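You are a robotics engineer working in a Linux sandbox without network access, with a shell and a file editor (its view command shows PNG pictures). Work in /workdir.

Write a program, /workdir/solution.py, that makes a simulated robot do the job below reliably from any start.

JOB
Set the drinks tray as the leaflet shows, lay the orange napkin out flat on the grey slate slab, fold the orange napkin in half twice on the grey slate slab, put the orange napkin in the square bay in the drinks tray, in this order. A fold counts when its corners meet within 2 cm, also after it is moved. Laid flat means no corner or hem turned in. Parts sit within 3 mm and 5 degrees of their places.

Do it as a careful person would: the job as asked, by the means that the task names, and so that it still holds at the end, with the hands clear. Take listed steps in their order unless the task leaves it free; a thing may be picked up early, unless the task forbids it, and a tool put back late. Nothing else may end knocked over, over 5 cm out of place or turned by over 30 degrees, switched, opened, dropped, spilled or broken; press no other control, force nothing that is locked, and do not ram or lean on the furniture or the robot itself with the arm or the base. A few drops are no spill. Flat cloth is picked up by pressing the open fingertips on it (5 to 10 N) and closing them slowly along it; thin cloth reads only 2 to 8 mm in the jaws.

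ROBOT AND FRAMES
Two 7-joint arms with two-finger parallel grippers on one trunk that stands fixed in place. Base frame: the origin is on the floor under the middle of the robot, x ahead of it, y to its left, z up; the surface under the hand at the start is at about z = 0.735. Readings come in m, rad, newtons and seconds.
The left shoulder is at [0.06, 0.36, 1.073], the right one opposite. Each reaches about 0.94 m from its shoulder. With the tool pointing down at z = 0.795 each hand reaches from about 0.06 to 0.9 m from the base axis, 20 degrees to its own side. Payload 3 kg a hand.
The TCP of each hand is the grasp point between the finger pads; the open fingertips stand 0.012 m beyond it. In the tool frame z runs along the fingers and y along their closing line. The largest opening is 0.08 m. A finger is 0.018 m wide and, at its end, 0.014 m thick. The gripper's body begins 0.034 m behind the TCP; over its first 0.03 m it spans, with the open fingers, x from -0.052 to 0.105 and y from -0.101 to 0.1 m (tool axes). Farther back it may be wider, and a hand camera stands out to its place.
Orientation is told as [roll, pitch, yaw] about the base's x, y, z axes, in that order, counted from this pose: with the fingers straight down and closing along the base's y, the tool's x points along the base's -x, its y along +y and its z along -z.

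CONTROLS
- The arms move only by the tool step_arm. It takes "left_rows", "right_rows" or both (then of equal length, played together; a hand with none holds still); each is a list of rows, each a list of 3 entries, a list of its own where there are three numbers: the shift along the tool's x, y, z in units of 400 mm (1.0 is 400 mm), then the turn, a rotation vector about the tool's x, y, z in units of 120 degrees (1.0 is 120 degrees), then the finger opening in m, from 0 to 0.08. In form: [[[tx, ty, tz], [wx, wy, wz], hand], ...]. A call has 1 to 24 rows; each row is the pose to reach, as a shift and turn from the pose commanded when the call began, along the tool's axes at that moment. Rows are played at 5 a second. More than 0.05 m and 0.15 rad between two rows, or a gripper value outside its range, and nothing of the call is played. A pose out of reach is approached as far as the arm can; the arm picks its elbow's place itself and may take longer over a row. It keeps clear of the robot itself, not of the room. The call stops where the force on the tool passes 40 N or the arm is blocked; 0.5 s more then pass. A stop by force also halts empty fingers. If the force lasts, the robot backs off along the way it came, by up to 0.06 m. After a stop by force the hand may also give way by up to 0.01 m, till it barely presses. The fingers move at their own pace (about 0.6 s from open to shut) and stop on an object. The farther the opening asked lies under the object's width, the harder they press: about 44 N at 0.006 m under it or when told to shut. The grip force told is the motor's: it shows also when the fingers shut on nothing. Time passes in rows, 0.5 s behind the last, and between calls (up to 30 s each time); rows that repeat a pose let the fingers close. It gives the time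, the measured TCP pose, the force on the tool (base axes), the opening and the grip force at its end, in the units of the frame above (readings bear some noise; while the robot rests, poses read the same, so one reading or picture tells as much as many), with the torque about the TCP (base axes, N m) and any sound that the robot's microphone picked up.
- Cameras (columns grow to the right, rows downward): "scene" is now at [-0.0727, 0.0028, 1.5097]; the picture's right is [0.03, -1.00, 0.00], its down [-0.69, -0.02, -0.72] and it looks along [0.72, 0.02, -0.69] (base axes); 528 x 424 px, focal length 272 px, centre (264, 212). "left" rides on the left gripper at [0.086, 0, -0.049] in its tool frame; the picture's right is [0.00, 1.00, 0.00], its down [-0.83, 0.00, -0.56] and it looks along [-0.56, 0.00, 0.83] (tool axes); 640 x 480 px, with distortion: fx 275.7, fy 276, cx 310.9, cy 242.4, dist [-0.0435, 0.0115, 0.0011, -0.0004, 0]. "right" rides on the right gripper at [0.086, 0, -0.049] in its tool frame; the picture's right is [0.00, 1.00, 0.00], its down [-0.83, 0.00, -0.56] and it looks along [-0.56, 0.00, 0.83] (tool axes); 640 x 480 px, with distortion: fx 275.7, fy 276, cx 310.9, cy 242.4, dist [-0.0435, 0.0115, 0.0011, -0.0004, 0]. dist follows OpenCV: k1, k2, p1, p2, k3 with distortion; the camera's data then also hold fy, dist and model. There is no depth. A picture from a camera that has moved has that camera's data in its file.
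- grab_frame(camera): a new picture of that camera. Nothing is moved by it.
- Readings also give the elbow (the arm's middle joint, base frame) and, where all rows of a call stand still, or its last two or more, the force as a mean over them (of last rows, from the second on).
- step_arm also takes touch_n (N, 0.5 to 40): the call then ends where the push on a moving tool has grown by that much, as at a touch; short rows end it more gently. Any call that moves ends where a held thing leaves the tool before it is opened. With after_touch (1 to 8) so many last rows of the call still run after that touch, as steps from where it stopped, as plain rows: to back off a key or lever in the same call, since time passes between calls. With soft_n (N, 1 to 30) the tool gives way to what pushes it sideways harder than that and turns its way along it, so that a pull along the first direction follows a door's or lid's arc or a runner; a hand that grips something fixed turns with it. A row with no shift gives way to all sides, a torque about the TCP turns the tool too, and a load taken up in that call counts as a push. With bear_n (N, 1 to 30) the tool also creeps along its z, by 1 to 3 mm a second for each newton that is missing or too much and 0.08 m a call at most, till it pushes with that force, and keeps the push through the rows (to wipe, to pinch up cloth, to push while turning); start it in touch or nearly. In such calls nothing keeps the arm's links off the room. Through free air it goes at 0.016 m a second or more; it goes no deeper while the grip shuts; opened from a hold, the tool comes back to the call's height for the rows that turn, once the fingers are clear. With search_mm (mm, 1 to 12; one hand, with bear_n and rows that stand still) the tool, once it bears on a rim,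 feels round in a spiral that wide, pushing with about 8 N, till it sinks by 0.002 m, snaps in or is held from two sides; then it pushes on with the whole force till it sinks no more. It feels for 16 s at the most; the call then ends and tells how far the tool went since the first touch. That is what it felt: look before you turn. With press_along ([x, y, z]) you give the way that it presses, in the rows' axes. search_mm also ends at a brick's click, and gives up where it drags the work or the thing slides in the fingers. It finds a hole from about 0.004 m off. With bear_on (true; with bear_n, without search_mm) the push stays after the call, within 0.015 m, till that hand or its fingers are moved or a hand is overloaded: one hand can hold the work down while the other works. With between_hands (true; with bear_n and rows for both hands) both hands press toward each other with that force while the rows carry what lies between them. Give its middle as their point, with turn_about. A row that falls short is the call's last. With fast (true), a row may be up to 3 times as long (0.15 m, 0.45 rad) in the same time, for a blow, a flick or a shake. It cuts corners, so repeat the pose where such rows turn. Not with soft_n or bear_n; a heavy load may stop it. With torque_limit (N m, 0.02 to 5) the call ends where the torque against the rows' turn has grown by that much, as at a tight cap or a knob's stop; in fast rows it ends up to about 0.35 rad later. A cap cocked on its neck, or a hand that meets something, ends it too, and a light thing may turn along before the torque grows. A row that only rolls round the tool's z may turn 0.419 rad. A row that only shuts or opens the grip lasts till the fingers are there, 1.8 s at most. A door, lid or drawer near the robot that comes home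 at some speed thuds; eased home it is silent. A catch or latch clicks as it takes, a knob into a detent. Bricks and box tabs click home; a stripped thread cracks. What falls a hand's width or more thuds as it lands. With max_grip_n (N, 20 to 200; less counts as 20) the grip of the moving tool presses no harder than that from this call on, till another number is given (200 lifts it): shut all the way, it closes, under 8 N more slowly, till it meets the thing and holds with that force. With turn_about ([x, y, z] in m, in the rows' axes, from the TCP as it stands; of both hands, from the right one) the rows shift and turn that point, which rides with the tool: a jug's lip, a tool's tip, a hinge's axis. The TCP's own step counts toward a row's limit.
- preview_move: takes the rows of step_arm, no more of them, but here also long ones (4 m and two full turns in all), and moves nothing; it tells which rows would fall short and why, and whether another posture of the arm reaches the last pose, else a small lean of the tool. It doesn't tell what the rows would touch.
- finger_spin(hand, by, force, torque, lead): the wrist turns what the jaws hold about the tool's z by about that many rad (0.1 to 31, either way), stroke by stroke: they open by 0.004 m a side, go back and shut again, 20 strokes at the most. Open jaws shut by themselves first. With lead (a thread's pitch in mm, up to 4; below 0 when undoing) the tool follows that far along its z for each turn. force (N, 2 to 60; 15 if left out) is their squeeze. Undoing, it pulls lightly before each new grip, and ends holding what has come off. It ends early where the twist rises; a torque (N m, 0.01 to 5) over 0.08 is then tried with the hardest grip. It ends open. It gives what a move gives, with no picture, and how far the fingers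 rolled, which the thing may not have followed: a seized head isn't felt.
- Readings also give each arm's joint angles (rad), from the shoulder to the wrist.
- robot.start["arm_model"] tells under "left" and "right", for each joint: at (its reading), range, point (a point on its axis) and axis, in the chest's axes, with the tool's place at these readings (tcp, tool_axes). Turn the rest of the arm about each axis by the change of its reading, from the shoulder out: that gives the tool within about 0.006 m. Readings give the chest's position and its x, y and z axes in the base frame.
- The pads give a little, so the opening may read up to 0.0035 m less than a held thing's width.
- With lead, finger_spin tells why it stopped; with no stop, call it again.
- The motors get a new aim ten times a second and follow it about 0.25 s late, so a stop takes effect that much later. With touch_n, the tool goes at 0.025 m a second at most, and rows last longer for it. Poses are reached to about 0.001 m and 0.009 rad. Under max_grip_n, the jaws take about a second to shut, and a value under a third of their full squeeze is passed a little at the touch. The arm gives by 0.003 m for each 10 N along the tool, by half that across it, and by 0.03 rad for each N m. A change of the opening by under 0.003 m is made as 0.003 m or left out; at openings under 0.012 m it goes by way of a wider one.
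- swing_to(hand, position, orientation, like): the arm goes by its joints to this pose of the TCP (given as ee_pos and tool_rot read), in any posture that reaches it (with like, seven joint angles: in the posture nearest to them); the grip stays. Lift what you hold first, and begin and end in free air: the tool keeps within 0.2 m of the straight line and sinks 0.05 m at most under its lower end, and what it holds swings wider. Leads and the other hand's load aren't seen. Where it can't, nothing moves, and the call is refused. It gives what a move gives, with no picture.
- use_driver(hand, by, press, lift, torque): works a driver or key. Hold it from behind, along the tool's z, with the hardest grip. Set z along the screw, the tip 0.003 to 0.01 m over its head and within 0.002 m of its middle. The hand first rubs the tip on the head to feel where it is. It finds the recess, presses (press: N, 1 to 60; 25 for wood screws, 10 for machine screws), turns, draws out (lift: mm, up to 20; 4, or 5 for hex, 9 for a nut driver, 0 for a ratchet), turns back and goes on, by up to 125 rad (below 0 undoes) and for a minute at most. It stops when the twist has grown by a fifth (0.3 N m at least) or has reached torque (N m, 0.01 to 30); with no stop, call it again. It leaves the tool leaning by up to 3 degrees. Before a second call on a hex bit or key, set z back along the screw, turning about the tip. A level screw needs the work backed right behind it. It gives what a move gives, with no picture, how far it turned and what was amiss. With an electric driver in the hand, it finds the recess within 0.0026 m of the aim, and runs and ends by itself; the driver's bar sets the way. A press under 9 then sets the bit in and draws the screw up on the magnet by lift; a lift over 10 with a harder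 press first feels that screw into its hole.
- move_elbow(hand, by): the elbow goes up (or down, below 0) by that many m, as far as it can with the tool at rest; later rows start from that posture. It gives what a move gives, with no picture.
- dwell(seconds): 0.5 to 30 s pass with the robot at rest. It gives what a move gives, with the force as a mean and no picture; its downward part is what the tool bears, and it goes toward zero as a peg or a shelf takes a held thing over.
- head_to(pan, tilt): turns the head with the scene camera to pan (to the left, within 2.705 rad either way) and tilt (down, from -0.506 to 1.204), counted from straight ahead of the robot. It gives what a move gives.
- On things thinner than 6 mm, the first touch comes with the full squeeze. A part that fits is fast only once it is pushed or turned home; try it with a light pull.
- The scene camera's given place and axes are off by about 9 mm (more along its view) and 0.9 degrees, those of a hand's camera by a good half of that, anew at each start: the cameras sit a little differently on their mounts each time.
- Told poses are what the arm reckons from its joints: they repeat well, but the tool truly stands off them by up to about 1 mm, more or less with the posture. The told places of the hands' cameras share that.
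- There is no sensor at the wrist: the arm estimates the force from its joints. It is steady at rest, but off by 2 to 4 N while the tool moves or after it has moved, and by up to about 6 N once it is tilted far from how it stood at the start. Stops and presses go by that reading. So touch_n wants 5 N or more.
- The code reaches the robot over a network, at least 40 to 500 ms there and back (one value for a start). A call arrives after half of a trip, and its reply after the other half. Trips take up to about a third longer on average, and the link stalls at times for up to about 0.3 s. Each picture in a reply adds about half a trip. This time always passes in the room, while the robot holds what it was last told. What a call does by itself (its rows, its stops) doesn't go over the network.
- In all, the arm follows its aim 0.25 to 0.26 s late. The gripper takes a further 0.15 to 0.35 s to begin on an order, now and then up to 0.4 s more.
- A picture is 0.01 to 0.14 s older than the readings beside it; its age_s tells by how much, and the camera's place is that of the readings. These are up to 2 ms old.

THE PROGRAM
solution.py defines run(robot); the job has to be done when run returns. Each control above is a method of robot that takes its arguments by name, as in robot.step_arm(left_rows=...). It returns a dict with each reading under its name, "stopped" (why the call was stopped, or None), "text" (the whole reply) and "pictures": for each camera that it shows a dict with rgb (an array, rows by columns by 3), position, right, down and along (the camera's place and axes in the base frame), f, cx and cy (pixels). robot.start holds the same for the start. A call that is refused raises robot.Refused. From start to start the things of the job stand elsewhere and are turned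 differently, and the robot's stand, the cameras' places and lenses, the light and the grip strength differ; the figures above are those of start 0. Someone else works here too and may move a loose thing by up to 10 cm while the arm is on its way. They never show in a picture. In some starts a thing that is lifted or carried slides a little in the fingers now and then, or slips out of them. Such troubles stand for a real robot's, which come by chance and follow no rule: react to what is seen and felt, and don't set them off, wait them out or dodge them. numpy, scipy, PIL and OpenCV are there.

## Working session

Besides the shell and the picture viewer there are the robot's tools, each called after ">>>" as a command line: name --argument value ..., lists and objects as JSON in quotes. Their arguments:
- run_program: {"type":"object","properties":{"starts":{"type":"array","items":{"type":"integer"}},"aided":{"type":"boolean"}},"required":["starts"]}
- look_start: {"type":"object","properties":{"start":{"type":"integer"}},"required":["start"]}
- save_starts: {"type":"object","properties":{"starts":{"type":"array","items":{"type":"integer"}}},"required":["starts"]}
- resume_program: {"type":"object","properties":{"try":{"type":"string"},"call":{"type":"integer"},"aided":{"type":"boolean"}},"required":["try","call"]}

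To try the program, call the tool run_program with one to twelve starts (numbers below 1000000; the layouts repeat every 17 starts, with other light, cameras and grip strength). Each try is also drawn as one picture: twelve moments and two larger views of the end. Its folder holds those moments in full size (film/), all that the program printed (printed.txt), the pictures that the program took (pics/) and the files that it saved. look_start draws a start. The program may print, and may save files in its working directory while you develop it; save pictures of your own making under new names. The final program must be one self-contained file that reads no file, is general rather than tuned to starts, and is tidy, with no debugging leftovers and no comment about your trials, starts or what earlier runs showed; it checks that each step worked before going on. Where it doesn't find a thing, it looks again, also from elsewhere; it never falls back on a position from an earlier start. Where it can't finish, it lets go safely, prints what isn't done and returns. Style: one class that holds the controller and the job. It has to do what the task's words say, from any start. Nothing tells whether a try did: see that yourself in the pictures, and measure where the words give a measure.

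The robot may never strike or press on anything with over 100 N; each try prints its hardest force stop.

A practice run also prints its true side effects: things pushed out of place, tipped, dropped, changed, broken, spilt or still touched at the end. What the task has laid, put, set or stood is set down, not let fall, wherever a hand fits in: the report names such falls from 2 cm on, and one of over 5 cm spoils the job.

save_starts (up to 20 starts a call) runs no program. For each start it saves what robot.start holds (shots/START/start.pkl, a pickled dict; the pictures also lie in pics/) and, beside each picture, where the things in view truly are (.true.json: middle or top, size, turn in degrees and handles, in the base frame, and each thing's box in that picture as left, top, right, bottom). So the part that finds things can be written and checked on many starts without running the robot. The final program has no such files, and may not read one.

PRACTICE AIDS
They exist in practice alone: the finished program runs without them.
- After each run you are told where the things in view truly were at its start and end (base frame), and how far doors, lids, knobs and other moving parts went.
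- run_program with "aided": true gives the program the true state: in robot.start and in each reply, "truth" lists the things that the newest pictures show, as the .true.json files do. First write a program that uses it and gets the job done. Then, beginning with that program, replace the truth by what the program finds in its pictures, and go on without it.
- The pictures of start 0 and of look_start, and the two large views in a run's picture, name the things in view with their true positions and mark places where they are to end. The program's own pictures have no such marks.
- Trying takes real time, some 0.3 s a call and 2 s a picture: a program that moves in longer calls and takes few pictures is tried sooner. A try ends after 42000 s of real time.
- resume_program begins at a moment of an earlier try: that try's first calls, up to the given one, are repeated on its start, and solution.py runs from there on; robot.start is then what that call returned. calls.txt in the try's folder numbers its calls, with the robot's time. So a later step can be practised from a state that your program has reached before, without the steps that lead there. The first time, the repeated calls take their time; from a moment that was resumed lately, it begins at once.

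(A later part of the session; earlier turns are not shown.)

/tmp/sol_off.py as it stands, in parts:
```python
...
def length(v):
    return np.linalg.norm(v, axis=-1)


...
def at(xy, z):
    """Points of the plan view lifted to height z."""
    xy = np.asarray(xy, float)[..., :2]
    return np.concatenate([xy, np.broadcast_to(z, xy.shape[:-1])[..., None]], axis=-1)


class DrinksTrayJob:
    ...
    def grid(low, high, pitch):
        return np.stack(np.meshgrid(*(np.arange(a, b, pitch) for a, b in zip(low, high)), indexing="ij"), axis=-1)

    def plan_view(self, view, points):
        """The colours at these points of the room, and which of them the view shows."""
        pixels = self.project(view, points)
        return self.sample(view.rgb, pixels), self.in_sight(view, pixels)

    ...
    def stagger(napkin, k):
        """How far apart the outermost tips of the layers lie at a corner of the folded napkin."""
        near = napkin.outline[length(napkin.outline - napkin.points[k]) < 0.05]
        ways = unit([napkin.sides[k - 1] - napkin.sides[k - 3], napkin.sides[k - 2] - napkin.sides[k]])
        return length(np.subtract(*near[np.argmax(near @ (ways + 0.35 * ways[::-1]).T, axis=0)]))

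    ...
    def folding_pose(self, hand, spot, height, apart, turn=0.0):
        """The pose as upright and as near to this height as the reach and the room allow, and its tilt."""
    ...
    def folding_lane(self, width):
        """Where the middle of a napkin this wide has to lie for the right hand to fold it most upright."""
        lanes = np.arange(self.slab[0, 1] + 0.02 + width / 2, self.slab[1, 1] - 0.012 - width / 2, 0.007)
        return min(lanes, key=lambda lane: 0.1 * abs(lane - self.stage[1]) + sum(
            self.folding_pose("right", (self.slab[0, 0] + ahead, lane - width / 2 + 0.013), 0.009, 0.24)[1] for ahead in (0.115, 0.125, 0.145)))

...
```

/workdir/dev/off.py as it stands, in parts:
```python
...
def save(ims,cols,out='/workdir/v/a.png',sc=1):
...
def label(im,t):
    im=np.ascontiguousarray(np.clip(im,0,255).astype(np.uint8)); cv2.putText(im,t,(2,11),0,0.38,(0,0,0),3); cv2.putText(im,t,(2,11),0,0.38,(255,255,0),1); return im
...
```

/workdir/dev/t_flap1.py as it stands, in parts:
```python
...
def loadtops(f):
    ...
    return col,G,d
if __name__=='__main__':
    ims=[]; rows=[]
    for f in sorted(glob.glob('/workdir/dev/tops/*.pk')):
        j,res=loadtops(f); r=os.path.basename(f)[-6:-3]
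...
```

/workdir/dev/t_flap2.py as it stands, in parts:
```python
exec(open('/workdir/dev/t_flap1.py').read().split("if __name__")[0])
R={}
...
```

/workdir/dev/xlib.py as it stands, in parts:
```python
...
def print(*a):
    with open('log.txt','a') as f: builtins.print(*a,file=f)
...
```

```bash
cd /workdir; cat dev/p6_tray.py
```

```text
    # ----------------------------------------------------------- taking stock

    def tour(self, hand):
        """Pictures of the tray and the table round it from this hand's side."""
        self.make_room_for(hand)
        views = []
        for x, y, z, yaw, pitch in TOURS[hand] if self.mount[hand].any() else CLOSE_LOOKS[hand] + TOURS[hand]:
            self.travel(hand, (x, self.tray[1] + y, z + 0.08 * bool(self.held[hand])), attitude(yaw, pitch), None if self.held[hand] else 0.08)
            views.append(self.look(hand))
        return views

    def locate_tray(self, views):
        """Find the tray in one hand's pictures and, the first time, the mount of that hand's camera from it."""
        hand = views[0].camera
        mount = self.mount[hand]
        calibrate = None if mount.any() else hand
        rough = self.spot_tray(views, None if calibrate else self.tray)
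        flipped = np.append(self.on_tray(2 * BAY_MIDDLE, rough), rough[2] + np.pi)
        fits = []
        for guess in (self.tray, rough, flipped) if calibrate else (self.tray, rough):
            self.tray, self.mount[hand] = guess, mount
            self.follow_tray()
            fits.append((np.median(self.fit_tray(views, (18, 10, 5), calibrate)), self.tray, self.mount[hand]))
        _, self.tray, self.mount[hand] = max(fits, key=lambda fit: fit[0])
        for view in views:
            self.mask_fingers(view)
        found = np.median(self.fit_tray(views, (3, 2), calibrate)) > 0.5
        self.follow_tray()
        if not found:
            self.mount[hand] = mount
        elif calibrate:
            self.balance_colours(views)
        return found

    def find_tray(self, hand):
        """The pictures of a tour that shows the tray; the head looks for it anew if a tour does not."""
        for _ in range(3):
            views = self.tour(hand)
            if self.locate_tray(views):
                return views[-len(TOURS[hand]):]
            self.park(hand)
            self.tray = self.spot_tray([self.look("scene")])
            self.follow_tray()
        raise Unfinished("the tray is not found")

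    def tray_stays(self, view, least):
        """Correct the tray's pose from a picture; False if too few of its edges are where they were."""
        before = self.tray
        if self.fit_tray([view], (6, 3, 2))[0] < least:
            self.tray = before
            return False
        self.follow_tray()
        return True

    def survey(self):
        """Find the tray, the leaflet, the parts that sit in their places and the loose ones."""
        self.parts = [part for part in self.parts if part.seat is not None]
        views = self.find_tray("left") + self.find_tray("right")
        self.find_leaflet(views)
        self.find_heap(views)
        seated = [goal for goal in self.goals() if self.sits_well(views, goal)]
        self.parts = [goal for goal in self.goals() if any(top.seat == goal.seat and top.foot[2] >= goal.foot[2] for top in seated)]
        for kind in COUNTS:
            if self.missing(kind):
                self.parts += self.detect(views, kind, self.missing(kind))
        for kind in filter(self.missing, BLOBS):
            askew = [self.middle(goal) for goal in self.goals() if goal.kind == kind and kind in CLOSES and self.colour_vote(views, goal) > 0.25]
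            for point in self.blobs(views, kind, self.missing(kind) + 2) + askew:
                part = self.fit_tumbled(self.inspect(point), kind, point)
                least = 0.33 if np.any(length((self.heap - point)[:, :2]) < 0.02) else 0.15
                new = all(length(self.middle(part) - self.middle(other)) > 0.02 for other in self.of_kind(kind))
                if new and part.quality > 0.5 and part.quality * part.vote > least:
                    self.parts.append(part)
                if not self.missing(kind):
                    break
        for goal, part in itertools.product(self.open_goals(), self.parts):
            if part.kind == goal.kind and length((part.foot - goal.foot) * (1, 1, 0.6)) < 0.0033 and part.axis[2] > 0.992:
                part.foot, part.axis, part.seat = goal.foot, UP, goal.seat

    def missing(self, kind):
        return COUNTS[kind] - len(self.of_kind(kind))

    def of_kind(self, kind):
        return [part for part in self.parts if part.kind == kind]

    def follow_tray(self):
        for part in self.parts:
            if part.seat is not None:
                part.foot[:2] = self.on_tray(part.seat)

    # ---------------------------------------------------------- choosing grips

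    @staticmethod
    def grip_poses(part, pitches, yaws):
        """The tool's poses for grips on the part with these angles to its axis."""
        pitches, yaws = (angles.ravel() for angles in np.meshgrid(pitches, yaws, indexing="ij"))
        slant = np.minimum(np.abs(pitches), 1.3)
        heights = GRIPS[part.kind][0] + 0.012 * np.cos(slant) + 0.009 * np.sin(slant) - 0.01 * ramp(np.abs(pitches), 1.75, 2.3)
        axes = rotation(swing(UP, part.axis)) @ Rotation.from_euler("yz", np.c_[pitches, yaws]).as_matrix() @ FINGERS_DOWN
        short = 0.004 * ramp(slant, 0.4, 0.7)
        return part.foot + (heights - short * np.cos(slant))[:, None] * part.axis - short[:, None] * axes[..., 2], axes

    def grip_costs(self, hand, part, positions, axes):
        """For each of the tool's poses, how cramped and awkward that grip on the part is."""
        opening = GRIPS[part.kind][1] + (0.016 if part.seat is None else 0.008)
        lean, twist = self.lean_and_twist(hand, positions, axes)
        twist = np.abs(twist - self.easy_yaw(hand, positions))
        spare = np.minimum(self.spare_reach(hand, positions, axes), self.spare_reach(hand, positions + 0.06 * UP, axes))
        tips = positions[:, 2] - np.abs(axes[:, 2]) @ [0.009, opening / 2 + 0.014, 0.012]
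        possible = (spare > 0.003) & (spare < 0.5) & (twist < 2.7) & (length(lean) < 1.3)
        possible &= (tips > self.surface_points(part)[:, 2].min() + 0.001) & (SIDE[hand] * positions[:, 1] > -0.24)
        costs = np.full(len(positions), np.inf)
        if possible.any():
            room = self.clearance(hand, positions[possible], axes[possible], opening, self.obstacles(part))
            grazing_view = ramp((axes @ GAZE)[:, 2], -0.8, -0.45)
            awkward = 0.8 * length(lean) ** 2 + 0.5 * grazing_view + 0.4 * ramp(spare, 0.02, 0.0) + 0.3 * ramp(twist, 2.3, 2.7) + 0.02 * twist
            costs[possible] = 8 * np.exp(-room / 0.005) + awkward[possible]
        return costs

    def plan_move(self, part, goal, known):
        """The cheapest hand, pitch and yaws to take the part and put it at the goal."""
        plans = []
        for hand in HANDS:
            for end in (part, goal):
                if (hand, id(end)) not in known:
                    known[hand, id(end)] = self.grip_costs(hand, end, *self.grip_poses(end, PITCHES, YAWS)).reshape(len(PITCHES), -1)
            wheeling = 0.2 * np.abs(np.sin(PITCHES))[:, None, None] * wrap(YAWS[:, None] - YAWS) ** 2 * (part.axis @ goal.axis > 0.99)
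            total = known[hand, id(part)][:, :, None] + known[hand, id(goal)][:, None, :] + wheeling
            pitch, take, put = np.unravel_index(total.argmin(), total.shape)
            plans.append(SimpleNamespace(cost=1.0 + total.min(), hand=hand, part=part, goal=goal, pitch=PITCHES[pitch], take=YAWS[take], put=YAWS[put]))
        return min(plans, key=lambda plan: plan.cost)

    def halfway_spots(self, part, margin):
        """Free places in front of the tray and in its bay where the part can be put down, the roomiest first."""
        places = self.grid((0.55, self.tray[1] - 0.2), (0.82, 0.14), 0.01).reshape(-1, 2)
        inside = self.in_tray(places)
        in_bay = np.all(np.abs(inside - BAY_MIDDLE) < BAY_HALF - margin, axis=1)
        others = np.concatenate([self.heap] + [self.surface_points(other) for other in self.parts if other is not part])[:, :2]
        room = length(places[:, None] - others).min(axis=1)
        score = np.where((room > margin) & (in_bay | (np.abs(inside[:, 1]) > TRAY_HALF[1] + margin)), np.minimum(room, margin + 0.03), -1.0)
        score -= 0.05 * length(places - [0.6, 0.0])
        spots = []
        while score.max() > 0 and len(spots) < 3:
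            best = score.argmax()
            spots.append(at(places[best], TRAY_FLOOR if in_bay[best] else TABLE))
            score[length(places - places[best]) < 0.08] = -1.0
        return spots

    def plan_step(self, candidates, goal):
        """The move to the goal or, where new grips on the way are easier, the first move of that way."""
        known = {}
        direct = min((self.plan_move(part, goal, known) for part in candidates), key=lambda plan: (plan.cost - 6 * min(plan.part.foot[0], 0.66), -plan.part.axis[2]))
        part, ways = direct.part, [(direct.cost, direct)]
        if direct.cost > 3.5:
            radius, height = PROFILES[part.kind].max(axis=0)
            standing = [self.part(part.kind, spot) for spot in self.halfway_spots(part, 0.04)]
            lying = [self.part(part.kind, spot + radius * UP - axis * height / 2, axis)
                     for spot in (self.halfway_spots(part, max(0.04, height / 2 + 0.01)) if part.axis[2] < 0.8 else ())
                     for axis in at(heading(YAWS[::6]), 0.0)]
            everything, self.parts = self.parts, [other for other in self.parts if other is not part]
            onward = [(0.0, goal)]
            for stops in (standing, lying):
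                may_roll = [stop.axis[2] < 0.5 and stop.foot[2] < TRAY_FLOOR + radius - 0.001 for stop in stops]
                onward += [(2 * risk + min(rest + self.plan_move(stop, then, known).cost for rest, then in onward), stop)
                           for risk, stop in zip(may_roll, stops)]
            ways = [(rest + plan.cost, plan) for rest, stop in onward for plan in [self.plan_move(part, stop, known)]]
            self.parts = everything
        cost, plan = min(ways, key=lambda way: way[0])
        plan.total = cost
        return plan

    # --------------------------------------------------------- setting the tray

    def carried(self, hand, pose=None):
        """The held part as it is in the room when the tool has this pose."""
        position, axes = pose or self.pose(hand)
        held = self.held[hand]
        return self.part(held.kind, position + axes @ held.foot, axes @ held.axis)

    def note_held(self, hand, part):
        position, axes = self.pose(hand)
        self.held[hand] = self.part(part.kind, (part.foot - position) @ axes, part.axis @ axes)

    def see_again(self, hand, part, span, doubt=0.0):
        """Correct a loose part's place from a new picture, less so in depth where that is in doubt; False if it is not there."""
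        upright = part.axis[2] > 0.95
        freedoms = SLIDING if upright else np.vstack([SLIDING, self.pivoting(part, self.middle(part), UP)])
        hidden = PROFILES["ring"][-1, 1] if part.kind == "stopper" and upright else 0.0
        seen = self.fit_part([self.look(hand)], part, span, freedoms, hidden)
        if seen.quality > 0.45:
            ahead = unit(at(np.cross(self.pose(hand)[1][:, 1], UP), 0.0))
            part.foot, part.axis = seen.foot - doubt * upright * ((seen.foot - part.foot) @ ahead) * ahead, seen.axis
        return seen.quality > 0.45

    def take(self, plan):
        """Grip the part; False if it is not there."""
        hand, part, width = plan.hand, plan.part, GRIPS[plan.part.kind][1]

        def grip():
            return [pose[0] for pose in self.grip_poses(part, plan.pitch, plan.take)]

        self.make_room_for(hand)
        above = self.surface_points(part)[:, 2].max() + 0.03
        if self.travel(hand, at(grip()[0], above), grip()[1], width + 0.016) or not self.see_again(hand, part, 0.007):
            return False
        self.move(hand, at(grip()[0], above), grip()[1])
        self.move(hand, *grip(), step=0.005, touch_n=7)
        if self.pose(hand)[0][2] > grip()[0][2] + 0.004 or not self.see_again(hand, part, 0.004, 0.6):
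            return False
        self.move(hand, *grip())
        self.fingers(hand, [width + 0.008, width + 0.002, width - 0.004, 0.0])
        if abs(self.width(hand) - width) > 0.007:
            self.fingers(hand, [width + 0.016])
            return False
        self.parts = [other for other in self.parts if other is not part]
        self.see_again(hand, part, 0.003, 0.8)
        self.note_held(hand, part)
        return True

    def holds(self, hand):
        return self.width(hand) > GRIPS[self.held[hand].kind][1] / 2

    def skim(self, hand, position):
        """Carry a part just taken off the bare table low over it, away from the edge, as far as a straight way is free."""
        (here, axes), points, load = self.pose(hand), self.obstacles(), self.surface_points(self.carried(hand))
        if load[:, 2].min() > TABLE + 0.004 or self.held[hand].kind == "stopper":
            return None
        start, centre = here + 0.02 * UP, load.mean(axis=0)
        shifts = at(heading(YAWS[::2])[:, None] * np.arange(0.01, 0.2, 0.01)[:, None], 0.0).reshape(-1, 3)
        room = np.min([self.clearance(hand, start + shifts, np.tile(axes, (len(shifts), 1, 1)), self.width(hand), points),
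                       length((centre + shifts)[:, None, :2] - points[:, :2]).min(axis=1) - length((load - centre)[:, :2]).max(),
                       self.spare_reach(hand, start + shifts, axes)], axis=0)
        ends = start + np.vstack([np.zeros(3), shifts[np.cumprod(room.reshape(len(YAWS[::2]), -1) > 0.011, axis=1).ravel() > 0]])
        end = ends[np.argmin(length(ends - position) - 2 * np.minimum(ends[:, 0], position[0] - 0.05))]
        return self.through(hand, [(start, axes), (start, axes), (end, axes)], step=0.02)

    def bring(self, hand, position, axes):
        """Travel with the held part; False if it is lost on the way or the hand does not get there."""
        for _ in range(3):
            if self.skim(hand, position) or self.travel(hand, position, axes):
                self.fingers(hand, [0.0] * 2)
            if not self.holds(hand) or length(self.pose(hand)[0] - position) < 0.015:
                return self.holds(hand)
        return False

    def fit_slipped(self, view, part, hidden):
        """The held part fitted as slid and turned far between the pads; of poses that look alike, the least turned."""
        position, axes = view.tool
        sliding, masks = axes.T[::2] @ FLOATING, [self.unhidden(view, part)]
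        pivots = np.array([axes[:, 1], unit(np.cross(axes[:, 1], part.axis))])
        guesses = [self.part(part.kind, position + turn @ (part.foot - position - slide * part.axis), turn @ part.axis)
                   for turn in rotation(np.radians(list(itertools.product(range(-48, 49, 4), (-5, 0, 5)))) @ pivots)
                   for slide in np.arange(-0.016, 0.033, 0.008)]
        guesses = [self.shift_onto_edges([view], masks, guess, 0.005, sliding, hidden) for guess in guesses]
        fits = [self.fit_part([view], guess, 0.002, np.vstack([sliding, self.pivoting(guess, position, pivots[0])]), hidden)
                for guess in sorted(guesses, key=lambda guess: -guess.quality)[:40]]
        fits.append(self.fit_part([view], part, 0.003, FLOATING, hidden))
        for reach in (4, 3, 2, 2):
            fits = [self.snap_to_edges([view], masks, fit, reach, np.vstack([FLOATING, *(self.pivoting(fit, position, p) for p in pivots)]), hidden)
                    for fit in fits]
        return max(fits, key=lambda fit: fit.quality - 0.5 * length(fit.axis - part.axis))

    def check_held(self, view, hidden=0.0):
        """Follow the held part if it has clearly slid or turned between the pads; False if it is not clear how it hangs."""
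        part, (position, axes) = self.carried(view.camera), view.tool
        freedoms = np.vstack([axes.T[::2] @ FLOATING, self.pivoting(part, position, axes[:, 1])])
        still = self.fit_part([view], part, 0.0005, axes.T[1:2] @ FLOATING, hidden)
        moved = max((self.fit_part([view], part, span, freedoms, hidden) for span in (0.003, 0.007, 0.012)), key=lambda fit: fit.quality)
        best = max(still.quality, moved.quality)
        if best < 0.6:
            slipped = self.fit_slipped(view, still, hidden)
            if slipped.quality > max(0.48, best + 0.15):
                self.note_held(view.camera, slipped)
                return True
        if moved.quality > max(0.55, still.quality + 0.2):
            self.note_held(view.camera, moved)
        return best > 0.4

    def pose_for(self, hand, goal, axes):
        """The tool's pose near these axes that brings the held part to the goal."""
        held = self.held[hand]
        axes = rotation(swing(axes @ held.axis, goal.axis)) @ axes
        return goal.foot - axes @ held.foot, axes

    def aim_at_seat(self, view, goal):
        """Correct the goal from a picture taken over it; False if the tray is not where it was."""
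        self.paint_part(view, view.free, self.carried(view.camera), 0, 0.003)
        stays = self.tray_stays(view, 0.4)
        goal.foot[:2] = self.on_tray(goal.seat)
        return stays

    def easiest_put(self, hand, goal):
        """The cost and the tool's axes of the easiest way to bring the held part, as it now hangs, to the goal."""
        position, axes = self.pose_for(hand, goal, self.pose(hand)[1])
        turns = rotation(YAWS[:, None] * goal.axis)
        costs = self.grip_costs(hand, goal, goal.foot + turns @ (position - goal.foot), turns @ axes) + 0.05 * YAWS ** 2
        return costs.min(), turns[costs.argmin()] @ axes

    def poise(self, hand, goal, axes, height):
        """Bring the held part over the goal, anew if it has slid far; gives the tool's axes, or None if it is lost or hangs badly."""
        for _ in range(4):
            position, axes = self.pose_for(hand, goal, axes)
            if not self.bring(hand, position + height * UP, axes):
                return None
            view = self.look(hand)
            if not self.check_held(view) and goal.seat is not None:
                return None
            needed = self.pose_for(hand, goal, axes)
            if length(needed[0] - position) > 0.015 or length(turn_between(axes, needed[1])) > 0.2:
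                cost, axes = self.easiest_put(hand, goal)
                if cost > 6 and goal.seat is not None:
                    return None
            elif goal.seat is None or self.aim_at_seat(view, goal):
                return axes
            else:
                self.find_tray(hand)
                goal.foot[:2] = self.on_tray(goal.seat)
                return axes if self.bring(hand, self.pose_for(hand, goal, axes)[0] + height * UP, axes) else None
        return axes if goal.seat is None else None

    def put(self, hand, goal, axes):
        """Set the held part down at the goal, with the tool near these axes; False if it is lost or does not go in."""
        depth = CLOSES[goal.kind][1] if goal.kind in CLOSES else TRAY_TOP - TRAY_FLOOR
        may_slide = PROFILES[goal.kind][-1, 1] - GRIPS[goal.kind][0]
        loose = goal.seat is None
        for attempt, reach in enumerate((4, 6, 9)):
            axes = self.poise(hand, goal, axes, depth + max(0.02, may_slide + 0.002))
            if axes is None:
                return False
            position, axes = self.pose_for(hand, goal, axes)
            for height in (0.018,) if loose else (0.005, 0.003):
                self.move(hand, position + (depth + height) * UP, axes, step=0.01)
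            self.move(hand, position - (0.015 if loose else 0.006) * UP, axes, step=0.003, touch_n=6)
            if self.holds(hand) and not loose and self.pose(hand)[0][2] > position[2] + 0.0015:
                self.feel_for_seat(hand, goal, reach)
                self.check_held(self.look(hand), depth)
            if not self.holds(hand):
                return False
            if self.middle(self.carried(hand))[2] < self.middle(goal)[2] + min(0.005, depth / 2) or (loose and attempt):
                self.let_go(hand, goal)
                return True
        return False

    def feel_for_seat(self, hand, goal, reach):
        """Search round with the held part; as long as that stays on the rim, it slides up in the fingers as they sink."""
        before = self.carried(hand)
        found = self.fingers(hand, [0.0] * 3, bear_n=8, search_mm=reach, press_along=(-UP @ self.pose(hand)[1]).tolist())
        on_rim = abs(before.foot[2] - TRAY_TOP) < 0.004 and goal.kind not in CLOSES
        if on_rim and not found and self.carried(hand).foot[2] > before.foot[2] - 0.008:
            self.note_held(hand, self.part(goal.kind, at(self.carried(hand).foot, TRAY_TOP), before.axis))

    def let_go(self, hand, part):
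        self.fingers(hand, [GRIPS[part.kind][1] + 0.008] * 2)
        self.held[hand] = None
        self.parts.append(part)
        self.move(hand, self.pose(hand)[0] + 0.04 * UP, step=0.02)

    def sits_well(self, views, part):
        depth = CLOSES[part.kind][1] if part.kind in CLOSES else TRAY_TOP - TRAY_FLOOR
        views = [view for view in views if self.in_sight(view, self.project(view, self.middle(part)[None]), self.unhidden(view, part))[0]]
        if not views or self.colour_vote(views, part) < 0.25:
            return False
        fits = [self.fit_part([view], part, 0.003, SLIDING, depth + 0.001) for view in views]
        if np.median([fit.quality for fit in fits]) < 0.55 or length(np.median([fit.foot for fit in fits], axis=0) - part.foot) > 0.0036:
            return False
        # The stopper's head looks much the same when it lies across the decanter's mouth.
        return part.kind != "stopper" or len(views) < 2 or self.fit_tumbled(views, part.kind, part.foot + BLOBS[part.kind][1] * UP).axis[2] > 0.95

    def confirm(self, plan):
        """See that a part just let go sits in its place."""
        part = plan.goal
        if self.sits_well([self.look(plan.hand)], part):
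            return True
        views = self.inspect(self.middle(part), 2)
        self.fit_tray(views)
        self.follow_tray()
        if not self.sits_well(views, part):
            part.seat = None
        return part.seat is not None

    def goals(self):
        """The parts as the leaflet shows them, in its order."""
        goals = []
        for closure, (base, depth) in CLOSES.items():
            for kind, rise in ((base, 0.0), (closure, PROFILES[base][-1, 1] - depth)):
                goals.append(self.part(kind, at(self.on_tray(SEATS[base][0]), TRAY_FLOOR + rise), seat=SEATS[base][0]))
        far_first = sorted(SEATS["glass"], key=lambda seat: seat[0] / 2 - self.on_tray(seat)[0])
        return goals + [self.part("glass", at(self.on_tray(seat), TRAY_FLOOR), seat=seat) for seat in far_first]

    def open_goals(self):
        return [goal for goal in self.goals() if all(part.seat != goal.seat for part in self.of_kind(goal.kind))]

    def seat_part(self, goal):
        """Bring a part to its seat; False if it is not found, is lost or does not sit well."""
        for _ in range(5):
            goal.foot[:2] = self.on_tray(goal.seat)
            candidates = [part for part in self.of_kind(goal.kind) if part.seat is None]
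            candidates = [part for part in candidates if np.all(np.abs(self.in_tray(part.foot)) < TRAY_HALF)] or candidates
            plan = self.plan_step(candidates, goal) if candidates else None
            if not plan or (plan.cost > 4.5 and self.draw_clear(plan.part)):
                return False
            if plan.total > 60:
                raise Unfinished(f"the hands cannot get at the {goal.kind}")
            if not self.take(plan):
                return False
            if not self.put(plan.hand, plan.goal, self.grip_poses(plan.goal, plan.pitch, plan.put)[1][0]):
                self.put_back(plan.hand, plan.part)
                return False
            if plan.goal is goal:
                return self.confirm(plan)
        return False

    def draw_clear(self, part):
        """Slide a fallen part away from what it has rolled against, with the fingertips astride its top; False if that is not done."""
        body, middle, radius = self.surface_points(part), self.middle(part), PROFILES[part.kind][:, 0].max()
        others = self.obstacles(part)
        others = others[length(others[:, None] - body).min(axis=1) < 0.022]
        if part.axis[2] > 0.8 or not len(others) or body[:, 2].min() > TRAY_FLOOR + 0.005:
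            return False
        spots = middle[:2] + [[0.0], [0.035]] * unit(middle[:2] - others[:, :2].mean(axis=0))
        for hand, yaw in itertools.product(sorted(HANDS, key=lambda hand: -SIDE[hand] * middle[1]), (0.0, np.pi)):
            route = [self.footing(hand, spot, [bearing(part.axis) + yaw], radius, np.ptp(body[:, 2])) for spot in spots]
            if all(axes is not None for axes in route):
                self.make_room_for(hand)
                self.travel(hand, at(middle, body[:, 2].max() + 0.03), route[0], radius)
                self.move(hand, middle, step=0.004, touch_n=6)
                self.move(hand, at(spots[1], self.pose(hand)[0][2]), step=0.004, bear_n=4, press_along=(-UP @ route[0]).tolist())
                self.move(hand, self.pose(hand)[0] + 0.04 * UP, step=0.005)
                return True
        return False

    def put_back(self, hand, part):
        """Set a part that would not go in down where that is easiest, by choice in the bay, whose walls hold it."""
        if self.holds(hand):
            stops = [part] + [self.part(part.kind, spot) for spot in self.halfway_spots(part, 0.04)]
            ways = [(*self.easiest_put(hand, stop), stop) for stop in stops]
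            _, axes, stop = min(ways, key=lambda way: way[0] + (way[2].foot[2] < TRAY_FLOOR))
            if not self.put(hand, stop, axes) and self.holds(hand):
                raise Unfinished(f"the {part.kind} cannot be set down")
        self.held[hand] = None

    def set_tray(self):
        """Fill the seats, taking stock anew after anything unforeseen and at the end."""
        self.tray = self.spot_tray([self.view_of("scene", self.robot.start["pictures"]["scene"])])
        self.survey()
        for _ in range(14):
            for goal in self.open_goals():
                if not self.seat_part(goal):
                    break
            self.survey()
            if not self.open_goals():
                return
        raise Unfinished("the tray lacks its " + ", ".join(goal.kind for goal in self.open_goals()))
```

```bash
cd /workdir; ls runs | tail -40 | tr '\n' ' '; echo; ls runs/067_start216 | head; ls dev/tops | tr '\n' ' '; cat dev/un.py; cat dev/gaps.py; for d in runs/*; do n=$(find $d -type f | wc -l); [ $n -gt 60 ] && echo -n "$d:$n "; done
```

```text
058_start193 058_start194 058_start195 058_start196 058_start197 058_start198 058_start199 058_start200 058_start201 059_start199 060_start199 061_start199 062_start200 063_start202 063_start203 063_start204 063_start205 063_start206 063_start207 063_start208 063_start209 063_start210 063_start211 063_start212 063_start213 064_start208 065_start208 066_start205 067_start214 067_start215 067_start216 067_start217 067_start218 067_start219 067_start220 067_start221 067_start222 067_start223 067_start224 067_start225 
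calls.txt
film
film.png
pics
printed.txt
solution.py
state.pk
058_start190.pk 058_start191.pk 058_start192.pk 058_start193.pk 058_start194.pk 058_start195.pk 058_start196.pk 058_start197.pk 058_start198.pk 058_start199.pk 058_start200.pk 058_start201.pk 063_start202.pk 063_start203.pk 063_start204.pk 063_start205.pk 063_start206.pk 063_start207.pk 063_start208.pk 063_start209.pk 063_start210.pk 063_start211.pk 063_start212.pk 063_start213.pk 067_start216.pk # rebuild the job's state from the pictures of an unaided run
exec(open('/workdir/dev/off.py').read())
import json
from PIL import Image
def files(r): return sorted([f for f in glob.glob(f'/workdir/runs/{r}/pics/*.json') if 'true' not in f],key=lambda f:int(os.path.basename(f).split('_')[0]))
def num(f): return int(os.path.basename(f).split('_')[0])
def uview(j,f,gap=0.08):
    d=json.load(open(f)); d['rgb']=np.array(Image.open(f[:-5]+'.png').convert('RGB')); cam=f[:-5].split('_')[-1]
    if cam in HANDS:
        y,dn,al=(np.array(d[k]) for k in('right','down','along')); A=Rotation.from_matrix(np.column_stack([-0.56*al-0.83*dn,y,0.83*al-0.56*dn])).as_matrix()
        j.state[cam+'_ee_pos']=np.array(d['position'])-A@EYE; j.state[cam+'_tool_rot']=Rotation.from_matrix(A@FINGERS_DOWN).as_euler('xyz'); j.state[cam+'_width']=gap
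    v=j.view_of(cam,d); v.raw=d['rgb']; v.n=num(f); return v
def pick(j,r,ns,gap=0.08): return [uview(j,f,gap) for f in files(r) if num(f) in ns]
def first(r):
    j=job(); F=[f for f in files(r) if num(f)>0]
    j.tray=j.spot_tray([uview(j,f'/workdir/runs/{r}/pics/000_scene.json')])
    L=[uview(j,f) for f in F[:7]]; assert j.locate_tray(L)
    R=[uview(j,f) for f in F[7:15]]; assert j.locate_tray(R)
    vs=L[2:]+R[2:]; j.find_leaflet(vs); j.find_heap(vs); return j,vs
def call_of(r,n):
    g=[int(l.split()[0]) for l in open(f'/workdir/runs/{r}/calls.txt') if 'grab_frame' in l]; return g[[num(f) for f in files(r) if num(f)>0].index(n)]
def setup(r):
    j=job(); j.__dict__.update(pickle.load(open(f'/workdir/runs/{r}/state.pk','rb'))); return j
def one(j,r,n,gap=0.08): return pick(j,r,[n],gap)[0]
def tilt(p): return round(float(np.degrees(np.arccos(p.axis[2]))),1)
import numpy as np
E={166:[[0.733,-0.261,0.751],[0.728,-0.269,0.746],[0.728,-0.265,0.747],[0.724,-0.257,0.751]],
167:[[0.723,-0.044,0.752],[0.715,-0.048,0.747],[0.715,-0.043,0.75],[0.716,-0.043,0.751]],
168:[[0.704,-0.067,0.75],[0.701,-0.072,0.744],[0.696,-0.063,0.744],[0.699,-0.066,0.747]],
169:[[0.712,-0.038,0.75],[0.717,-0.04,0.745],[0.717,-0.039,0.744],[0.717,-0.038,0.752]],
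170:[[0.684,-0.163,0.752],[0.677,-0.166,0.744],[0.676,-0.16,0.744],[0.68,-0.162,0.751]],
171:[[0.705,-0.028,0.744],[0.706,-0.03,0.744],[0.712,-0.028,0.753],[0.708,-0.026,0.748]],
172:[[0.686,-0.278,0.744],[0.691,-0.268,0.756],[0.686,-0.269,0.745],[0.687,-0.275,0.745]],
173:[[0.719,-0.01,0.748],[0.72,-0.016,0.744],[0.725,-0.016,0.748],[0.719,-0.016,0.749]],
174:[[0.709,-0.042,0.75],[0.715,-0.055,0.744],[0.715,-0.048,0.753],[0.716,-0.05,0.751]],
175:[[0.724,-0.154,0.749],[0.741,-0.159,0.754],[0.722,-0.157,0.744],[0.73,-0.16,0.744]],
176:[[0.695,-0.124,0.745],[0.699,-0.129,0.744],[0.696,-0.121,0.75],[0.694,-0.122,0.745]],
177:[[0.733,-0.03,0.752],[0.722,-0.024,0.747],[0.72,-0.019,0.749],[0.723,-0.024,0.748]]}
for k,C in E.items():
    C=np.array(C); D=np.linalg.norm(C[:,None]-C[None],axis=-1); print(k,np.round(D.max()*1e3,1),np.round(np.linalg.norm((C[:,None]-C[None])[...,:2],axis=-1).max()*1e3,1))
runs/045_start138:77 runs/050_start154:138 runs/050_start155:147 runs/050_start156:122 runs/050_start157:126 runs/050_start158:130 runs/050_start159:178 runs/050_start160:133 runs/050_start161:179 runs/050_start162:208 runs/050_start163:135 runs/050_start164:180 runs/050_start165:120 runs/055_start147:107 runs/056_start181:113 runs/063_start205:271 runs/063_start208:321 runs/066_start205:80 runs/067_start214:236 runs/067_start215:294 runs/067_start216:565 runs/067_start217:236 runs/067_start218:300 runs/067_start219:230 runs/067_start220:272 runs/067_start221:318 runs/067_start222:260 runs/067_start223:232 runs/067_start224:232 runs/067_start225:712 
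```

```bash
cd /workdir; cat dev/p1_motion.py
```

```text
class DrinksTrayJob:
    def __init__(self, robot):
        self.robot = robot
        self.state = dict(robot.start)
        self.opening = {hand: 0.08 for hand in HANDS}
        chest = np.array(self.state["chest position"])
        self.shoulder = {hand: chest + self.state["arm_model"][hand]["point"][0] for hand in HANDS}
        self.mount = {camera: np.zeros(6) for camera in (*HANDS, "scene")}
        self.white = {camera: np.array([210.0, 203.0, 183.0]) for camera in self.mount}
        self.tray = self.slab = self.lanes = self.stage = None
        self.steps_done = 0
        self.parts = []
        self.held = {hand: None for hand in HANDS}
        self.pinching = set()
        self.creased_hem = NEAR
        self.leaflet = self.heap = np.zeros((0, 3))

    # ------------------------------------------------------------------ motion

    def pose(self, hand):
        roll, pitch, yaw = self.state[hand + "_tool_rot"]
        return np.array(self.state[hand + "_ee_pos"]), attitude(yaw, pitch, roll)

    def width(self, hand):
        return self.state[hand + "_width"]

    def play(self, paths, **options):
        """Run equally long lists of (position, axes, opening), one a hand; gives the reason of a stop."""
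        while any(paths.values()):
            lead = max(self.rows_needed(self.pose(hand), path[0], 0.048, 0.145) for hand, path in paths.items())
            paths = {hand: self.line(self.pose(hand), path[0], lead, path[0][2]) + path[1:] for hand, path in paths.items()}
            rows = {}
            for hand, path in paths.items():
                origin, axes = self.pose(hand)
                self.opening[hand] = path[:24][-1][2]
                rows[hand + "_rows"] = [[((p - origin) @ axes / 0.4).tolist(), (turn_between(axes, r) / np.radians(120)).tolist(), float(w)]
                                        for p, r, w in path[:24]]
            self.state.update(self.robot.step_arm(**rows, **options))
            if self.state["stopped"]:
                return self.state["stopped"]
            paths = {hand: path[24:] for hand, path in paths.items()}
        return None

    @staticmethod
    def rows_needed(start, end, step, turn=0.13):
        return max(1, int(np.ceil(max(length(end[0] - start[0]) / step, length(turn_between(start[1], end[1])) / turn))))

    @staticmethod
    def line(start, end, count, opening):
        rotvec = turn_between(start[1], end[1])
        return [(start[0] + (end[0] - start[0]) * s, turned(start[1], rotvec * s), opening)
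                for s in np.arange(1, count + 1) / count]

    def through(self, hand, poses, opening=None, step=0.04, **options):
        """Move one hand along straight lines through the poses."""
        opening = self.opening[hand] if opening is None else opening
        path, last = [], self.pose(hand)
        for pose in poses:
            path += self.line(last, pose, self.rows_needed(last, pose, step), opening)
            last = pose
        return self.play({hand: path}, **options)

    def move(self, hand, position=None, axes=None, opening=None, step=0.04, **options):
        position = self.pose(hand)[0] if position is None else np.asarray(position, float)
        axes = self.pose(hand)[1] if axes is None else axes
        return self.through(hand, [(position, axes)], opening, step, **options)

    def together(self, routes, step=0.04, **options):
        """Move both hands in time with each other through as many poses each."""
        paths, last = {hand: [] for hand in routes}, {hand: self.pose(hand) for hand in routes}
        for poses in zip(*routes.values()):
            count = max(self.rows_needed(last[hand], pose, step) for hand, pose in zip(routes, poses))
            for hand, pose in zip(routes, poses):
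                paths[hand] += self.line(last[hand], pose, count, self.opening[hand])
                last[hand] = pose
        return self.play(paths, **options)

    def fingers(self, hand, openings, **options):
        return self.play({hand: [(*self.pose(hand), w) for w in openings]}, **options)
```

```bash
cd /workdir; (python3 dev/t_flap0.py 067_start214 067_start215 067_start217 067_start218 067_start219 > /tmp/a.txt 2>&1 & python3 dev/t_flap0.py 067_start220 067_start221 067_start222 067_start223 067_start224 > /tmp/b.txt 2>&1; wait); cat /tmp/a.txt /tmp/b.txt | cut -c1-250
```

```text
067_start214 [('top', 337), ('top', 345), ('top', 361), ('top', 413), ('top', 421), ('top', 428), ('top', 436), ('top', 472), ('bay', 474), ('top', 483), ('top', 491), ('bay', 510), ('bay', 512), ('bay', 517)]
067_start215 [('top', 396), ('top', 401), ('top', 480), ('top', 503), ('top', 510), ('top', 560), ('top', 569), ('top', 576), ('top', 583), ('top', 619), ('bay', 621), ('top', 630), ('top', 637), ('bay', 656), ('bay', 658), ('bay', 663)]
067_start217 [('top', 352), ('top', 368), ('top', 375), ('top', 427), ('top', 435), ('top', 442), ('top', 450), ('top', 488), ('bay', 491), ('top', 502), ('top', 509), ('bay', 527), ('bay', 529), ('bay', 534)]
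067_start218 [('top', 370), ('top', 437), ('top', 453), ('top', 503), ('top', 512), ('top', 519), ('top', 526), ('top', 562), ('bay', 564), ('top', 573), ('top', 581), ('bay', 600), ('bay', 602), ('bay', 607)]
067_start219 [('top', 336), ('top', 352), ('top', 404), ('top', 413), ('top', 420), ('top', 427), ('top', 464), ('bay', 466), ('top', 475), ('top', 482), ('bay', 501), ('bay', 504), ('bay', 509)]
067_start220 [('top', 396), ('top', 412), ('top', 463), ('top', 471), ('top', 479), ('top', 486), ('top', 522), ('bay', 524), ('top', 533), ('top', 541), ('bay', 559), ('bay', 562), ('bay', 567)]
067_start221 [('top', 406), ('top', 411), ('top', 426), ('top', 433), ('top', 441), ('top', 448), ('top', 458), ('top', 472), ('top', 480), ('top', 487), ('top', 494), ('top', 502), ('top', 537), ('top', 545), ('top', 560), ('top', 610), ('top', 619)
067_start222 [('top', 315), ('top', 373), ('top', 389), ('top', 440), ('top', 448), ('top', 456), ('top', 463), ('top', 499), ('bay', 501), ('top', 511), ('top', 518), ('bay', 537), ('bay', 539), ('bay', 544)]
067_start223 [('top', 357), ('top', 373), ('top', 424), ('top', 433), ('top', 440), ('top', 476), ('bay', 479), ('top', 490), ('top', 497), ('bay', 515), ('bay', 517), ('bay', 522)]
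067_start224 [('top', 335), ('top', 351), ('top', 403), ('top', 411), ('top', 419), ('top', 426), ('top', 463), ('bay', 465), ('top', 474), ('top', 481), ('bay', 500), ('bay', 502), ('bay', 508)]
```

```bash
cd /workdir; cat > dev/t_tight.py <<'E'
exec(open('/workdir/dev/t_flap1.py').read().split("if __name__")[0])
for f in sorted(glob.glob('/workdir/dev/tops/*.pk')):
    j,res=loadtops(f); r=os.path.basename(f)[-6:-3]
    q=[x for x in res if x[2].share<0.34]
    line=r+': '
    prev=None
    for k,v,n,h in q:
        frame=n.points.astype(np.float32)
        bulge=max(abs(cv2.pointPolygonTest(frame,p.tolist(),True)) for p in n.outline)
        ex=(length(n.sides)-0.13)*1e3
        first=prev is None or (k=='top' and prev=='bay')
        if first or k=='bay':
            line+=f"\n   {k} {v.n} ex {np.round(ex).astype(int)} bu {bulge*1e3:.0f} st {[int(round(j.stagger(n,i)*1e3)) for i in range(4)]} sh {n.share:.3f}"
        prev=k
    print(line.replace(': \n  ',''),flush=True)
E
python3 dev/t_tight.py 2>&1 | cut -c1-100 > /tmp/tight.txt; grep -v "^   bay" /tmp/tight.txt | head -60
```

```text
190 top 465 ex [5 3 3 6] bu 3 st [6, 4, 4, 4] sh 0.283
191 top 521 ex [-2  0  6  5] bu 6 st [8, 6, 4, 6] sh 0.280
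192 top 520 ex [0 0 3 4] bu 6 st [5, 4, 14, 6] sh 0.280
193 top 545 ex [-3  4  0  7] bu 5 st [6, 10, 10, 4] sh 0.282
194 top 328 ex [ 34  12  10 -45] bu 17 st [53, 2, 55, 4] sh 0.293
195 top 677 ex [0 3 2 5] bu 6 st [6, 6, 8, 4] sh 0.279
196 top 529 ex [-2  3  2  4] bu 4 st [6, 4, 8, 6] sh 0.276
197 top 464 ex [3 1 3 5] bu 8 st [4, 13, 2, 6] sh 0.285
198 top 460 ex [4 0 2 5] bu 6 st [3, 4, 8, 6] sh 0.283
199: 
200: 
201 top 277 ex [ 21   9   7 -45] bu 23 st [81, 6, 58, 6] sh 0.293
202 top 460 ex [ 1  6 -1  5] bu 6 st [4, 2, 10, 8] sh 0.280
203 top 514 ex [1 2 1 3] bu 7 st [5, 14, 13, 4] sh 0.285
204 top 786 ex [1 1 3 5] bu 5 st [6, 10, 4, 4] sh 0.278
205 top 520 ex [-12   9  -5   6] bu 13 st [4, 24, 4, 10] sh 0.272
206 top 532 ex [4 3 2 5] bu 4 st [6, 4, 6, 9] sh 0.280
207 top 523 ex [2 1 6 4] bu 5 st [4, 2, 4, 6] sh 0.279
208 top 779 ex [ 2 -1  2  6] bu 7 st [5, 15, 6, 4] sh 0.282
209 top 596 ex [ 1 -1  5  5] bu 6 st [6, 14, 4, 4] sh 0.282
210 top 556 ex [ 0 13 -1  7] bu 6 st [4, 4, 15, 4] sh 0.289
211 top 274 ex [ 31   9  10 -44] bu 18 st [51, 2, 56, 2] sh 0.290
212 top 688 ex [2 1 3 5] bu 7 st [4, 2, 12, 4] sh 0.284
213 top 560 ex [-10   9   2   8] bu 12 st [3, 21, 8, 6] sh 0.283
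214 top 472 ex [2 1 1 3] bu 7 st [8, 15, 6, 6] sh 0.280
215 top 619 ex [-6  7  4  1] bu 7 st [6, 17, 8, 2] sh 0.278
216 top 1059 ex [-9  8 -2  6] bu 13 st [3, 24, 2, 4] sh 0.277
   top 1373 ex [ 0 -4 -3  8] bu 9 st [6, 12, 37, 4] sh 0.282
217 top 488 ex [0 1 1 3] bu 3 st [6, 7, 2, 6] sh 0.273
218 top 370 ex [ 22   4  13 -45] bu 21 st [81, 4, 62, 6] sh 0.294
219 top 464 ex [1 2 0 3] bu 4 st [4, 8, 8, 8] sh 0.276
220 top 522 ex [2 2 1 5] bu 10 st [6, 19, 12, 4] sh 0.287
221 top 669 ex [1 6 0 3] bu 4 st [6, 6, 10, 4] sh 0.281
222 top 315 ex [ 20   2   5 -32] bu 25 st [51, 4, 45, 4] sh 0.305
223 top 476 ex [4 1 3 3] bu 5 st [4, 2, 6, 8] sh 0.280
224 top 463 ex [-2  6  2  1] bu 4 st [7, 10, 6, 6] sh 0.281
```

```bash
cd /workdir; python3 - <<'E'
cur=None
out={}
for l in open('/tmp/tight.txt'):
    if not l.startswith('   '): cur=l[:3]; out[cur]=[]
    out[cur].append(l.strip())
for k,v in out.items():
    if k=='216' or k=='205': print('\n'.join(v))
    elif len(v)>1: print(k,v[-1])
E
```

```text
190 bay 517 ex [-1 -1 -2 -4] bu 5 st [8, 4, 4, 4] sh 0.258
191 bay 566 ex [ 5  5 -1 -5] bu 5 st [4, 4, 6, 4] sh 0.269
192 bay 573 ex [ 1 -1 -5  1] bu 5 st [6, 6, 4, 10] sh 0.264
193 bay 598 ex [ 5  3 -6 -4] bu 5 st [10, 4, 6, 10] sh 0.270
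194 bay 559 ex [ 0 -1 -3 -2] bu 4 st [4, 6, 2, 8] sh 0.260
195 bay 722 ex [-3  1 -5  3] bu 5 st [6, 6, 4, 12] sh 0.267
196 bay 582 ex [ 0  1 -5  0] bu 5 st [8, 4, 6, 11] sh 0.263
197 bay 509 ex [ 1  1  2 -2] bu 8 st [8, 4, 2, 17] sh 0.272
198 bay 505 ex [-2  1 -3 -2] bu 5 st [13, 6, 4, 4] sh 0.267
201 bay 509 ex [-2 -1 -1 -2] bu 4 st [8, 4, 4, 6] sh 0.260
202 bay 505 ex [-2  1 -2 -5] bu 5 st [4, 6, 6, 10] sh 0.262
203 bay 560 ex [-4  1  0 -4] bu 7 st [11, 2, 4, 12] sh 0.265
204 bay 838 ex [-2  3 -7  2] bu 6 st [2, 4, 6, 10] sh 0.263
205 top 520 ex [-12   9  -5   6] bu 13 st [4, 24, 4, 10] sh 0.272
bay 558 ex [ -5   1 -13   7] bu 10 st [2, 6, 2, 27] sh 0.258
bay 560 ex [ -5   1 -13   7] bu 10 st [2, 6, 2, 27] sh 0.258
bay 562 ex [ -5   1 -13   7] bu 10 st [3, 6, 4, 29] sh 0.257
206 bay 578 ex [-2  2  1 -1] bu 3 st [2, 8, 4, 4] sh 0.265
207 bay 568 ex [ 3 -1 -1 -3] bu 3 st [4, 6, 4, 4] sh 0.261
208 bay 823 ex [-1  3  1 -5] bu 7 st [4, 4, 4, 15] sh 0.267
209 bay 649 ex [ 2  4  2 -5] bu 7 st [4, 2, 2, 17] sh 0.271
210 bay 610 ex [-3  0 -3  8] bu 7 st [15, 2, 6, 4] sh 0.272
211 bay 507 ex [-1  0 -3 -2] bu 4 st [8, 6, 4, 8] sh 0.267
212 bay 733 ex [ 3  3 -3  0] bu 7 st [12, 2, 4, 2] sh 0.273
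213 bay 613 ex [ 0  3  3 -5] bu 13 st [4, 4, 2, 20] sh 0.270
214 bay 517 ex [-1  1 -3 -4] bu 6 st [4, 4, 2, 10] sh 0.263
215 bay 663 ex [ 3 -1 -9  5] bu 10 st [6, 2, 2, 19] sh 0.265
216 top 1059 ex [-9  8 -2  6] bu 13 st [3, 24, 2, 4] sh 0.277
bay 1096 ex [-56 -31 -30  -5] bu 25 st [4, 40, 49, 28] sh 0.165
bay 1098 ex [-56 -31 -30  -6] bu 25 st [4, 40, 48, 29] sh 0.166
top 1373 ex [ 0 -4 -3  8] bu 9 st [6, 12, 37, 4] sh 0.282
bay 1682 ex [ 0  5 -9 10] bu 13 st [4, 4, 4, 28] sh 0.278
bay 1684 ex [ 0  5 -9  8] bu 13 st [4, 4, 4, 26] sh 0.278
bay 1689 ex [ 0  5 -9  8] bu 13 st [4, 4, 4, 23] sh 0.276
217 bay 534 ex [-2  1  0 -3] bu 4 st [4, 4, 6, 10] sh 0.263
218 bay 607 ex [-2  2 -1 -5] bu 4 st [4, 4, 2, 2] sh 0.260
219 bay 509 ex [-1 -1 -1 -3] bu 4 st [6, 6, 4, 2] sh 0.261
220 bay 567 ex [-2  1  1 -3] bu 9 st [13, 4, 2, 16] sh 0.272
221 bay 721 ex [-3  0 -1  3] bu 4 st [10, 2, 6, 4] sh 0.266
222 bay 544 ex [-4  1 -7  2] bu 7 st [10, 4, 4, 13] sh 0.263
223 bay 522 ex [-3  1  1 -2] bu 4 st [8, 8, 4, 6] sh 0.265
224 bay 508 ex [ 1  1 -1 -7] bu 7 st [4, 4, 4, 12] sh 0.266
```

```bash
cd /workdir; cat > dev/t_c1.py <<'E'
exec(open('/workdir/dev/t_flap1.py').read().split("if __name__")[0])
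ims=[]
for f in sorted(glob.glob('/workdir/dev/tops/*.pk')):
    j,res=loadtops(f); r=os.path.basename(f)[-6:-3]
    prev=0
    for k,v,n,h in res:
        if k=='top' and n.share<0.3 and abs(length(n.sides)-0.13).max()<0.02 and prev>0.4:
            lane=j.folding_lane(0.13); t=j.folding_pose('right',(j.slab[0,0]+0.135,lane-0.052),0.009,0.24)[1]
            c=n.centre; g=j.grid(c-0.085,c+0.085,0.0007); col,_=j.plan_view(v,at(g,h))
            col=np.clip((col-np.percentile(col,30,axis=(0,1))*0)*1.0,0,255)
            ims.append((t,label(col[::-1,::-1],f"{r} L{int(r)%17} t{t:.2f} s{j.stagger(n,1)*1e3:.0f}")))
            print(r,int(r)%17,v.n,round(lane,3),np.round(j.shoulder['right'],3),round(t,2),round(j.stagger(n,1)*1e3),round(j.stagger(n,2)*1e3))
        prev=n.share
ims.sort(key=lambda x:x[0])
save([i for _,i in ims],7)
E
python3 dev/t_c1.py 2>&1 | cut -c1-100 | sort -k7 -n | head -50
```

```text
190 3 465 0.23 [ 0.06  -0.36   1.073] 0.0 4 4
191 4 521 0.233 [ 0.06  -0.36   1.073] 0.0 6 4
192 5 520 0.275 [ 0.06  -0.36   1.073] 0.18 4 14
193 6 545 0.295 [ 0.06  -0.36   1.073] 0.3 10 10
194 7 514 0.225 [ 0.06  -0.36   1.073] 0.0 4 2
195 8 677 0.267 [ 0.06  -0.36   1.073] 0.14 6 8
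196 9 529 0.259 [ 0.06  -0.36   1.073] 0.1 4 8
197 10 464 0.232 [ 0.06  -0.36   1.073] 0.0 13 2
198 11 460 0.232 [ 0.06  -0.36   1.073] 0.0 4 8
201 14 464 0.232 [ 0.06  -0.36   1.073] 0.0 4 4
202 15 460 0.233 [ 0.06  -0.36   1.073] 0.0 2 10
203 16 514 0.232 [ 0.06  -0.36   1.073] 0.0 14 13
204 0 786 0.267 [ 0.06  -0.36   1.073] 0.14 10 4
205 1 520 0.232 [ 0.06  -0.36   1.073] 0.0 24 4
206 2 532 0.251 [ 0.06  -0.36   1.073] 0.04 4 6
207 3 523 0.23 [ 0.06  -0.36   1.073] 0.0 2 4
208 4 779 0.233 [ 0.06  -0.36   1.073] 0.0 15 6
209 5 596 0.276 [ 0.06  -0.36   1.073] 0.18 14 4
210 6 556 0.295 [ 0.06  -0.36   1.073] 0.32 4 15
211 7 461 0.223 [ 0.06  -0.36   1.073] 0.0 4 12
212 8 688 0.266 [ 0.06  -0.36   1.073] 0.12 2 12
213 9 560 0.26 [ 0.06  -0.36   1.073] 0.08 21 8
214 10 472 0.232 [ 0.06  -0.36   1.073] 0.0 15 6
215 11 619 0.23 [ 0.06  -0.36   1.073] 0.0 17 8
216 12 1059 0.225 [ 0.06  -0.36   1.073] 0.0 24 2
216 12 1373 0.225 [ 0.06  -0.36   1.073] 0.0 12 37
216 12 1645 0.225 [ 0.06  -0.36   1.073] 0.0 28 6
217 13 488 0.179 [ 0.06  -0.36   1.073] 0.0 7 2
218 14 562 0.231 [ 0.06  -0.36   1.073] 0.0 4 4
219 15 464 0.23 [ 0.06  -0.36   1.073] 0.0 8 8
220 16 522 0.232 [ 0.06  -0.36   1.073] 0.0 19 12
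221 0 669 0.265 [ 0.06  -0.36   1.073] 0.12 6 10
222 1 499 0.233 [ 0.06  -0.36   1.073] 0.0 14 10
223 2 476 0.247 [ 0.06  -0.36   1.073] 0.04 2 6
224 3 463 0.233 [ 0.06  -0.36   1.073] 0.0 10 6
```

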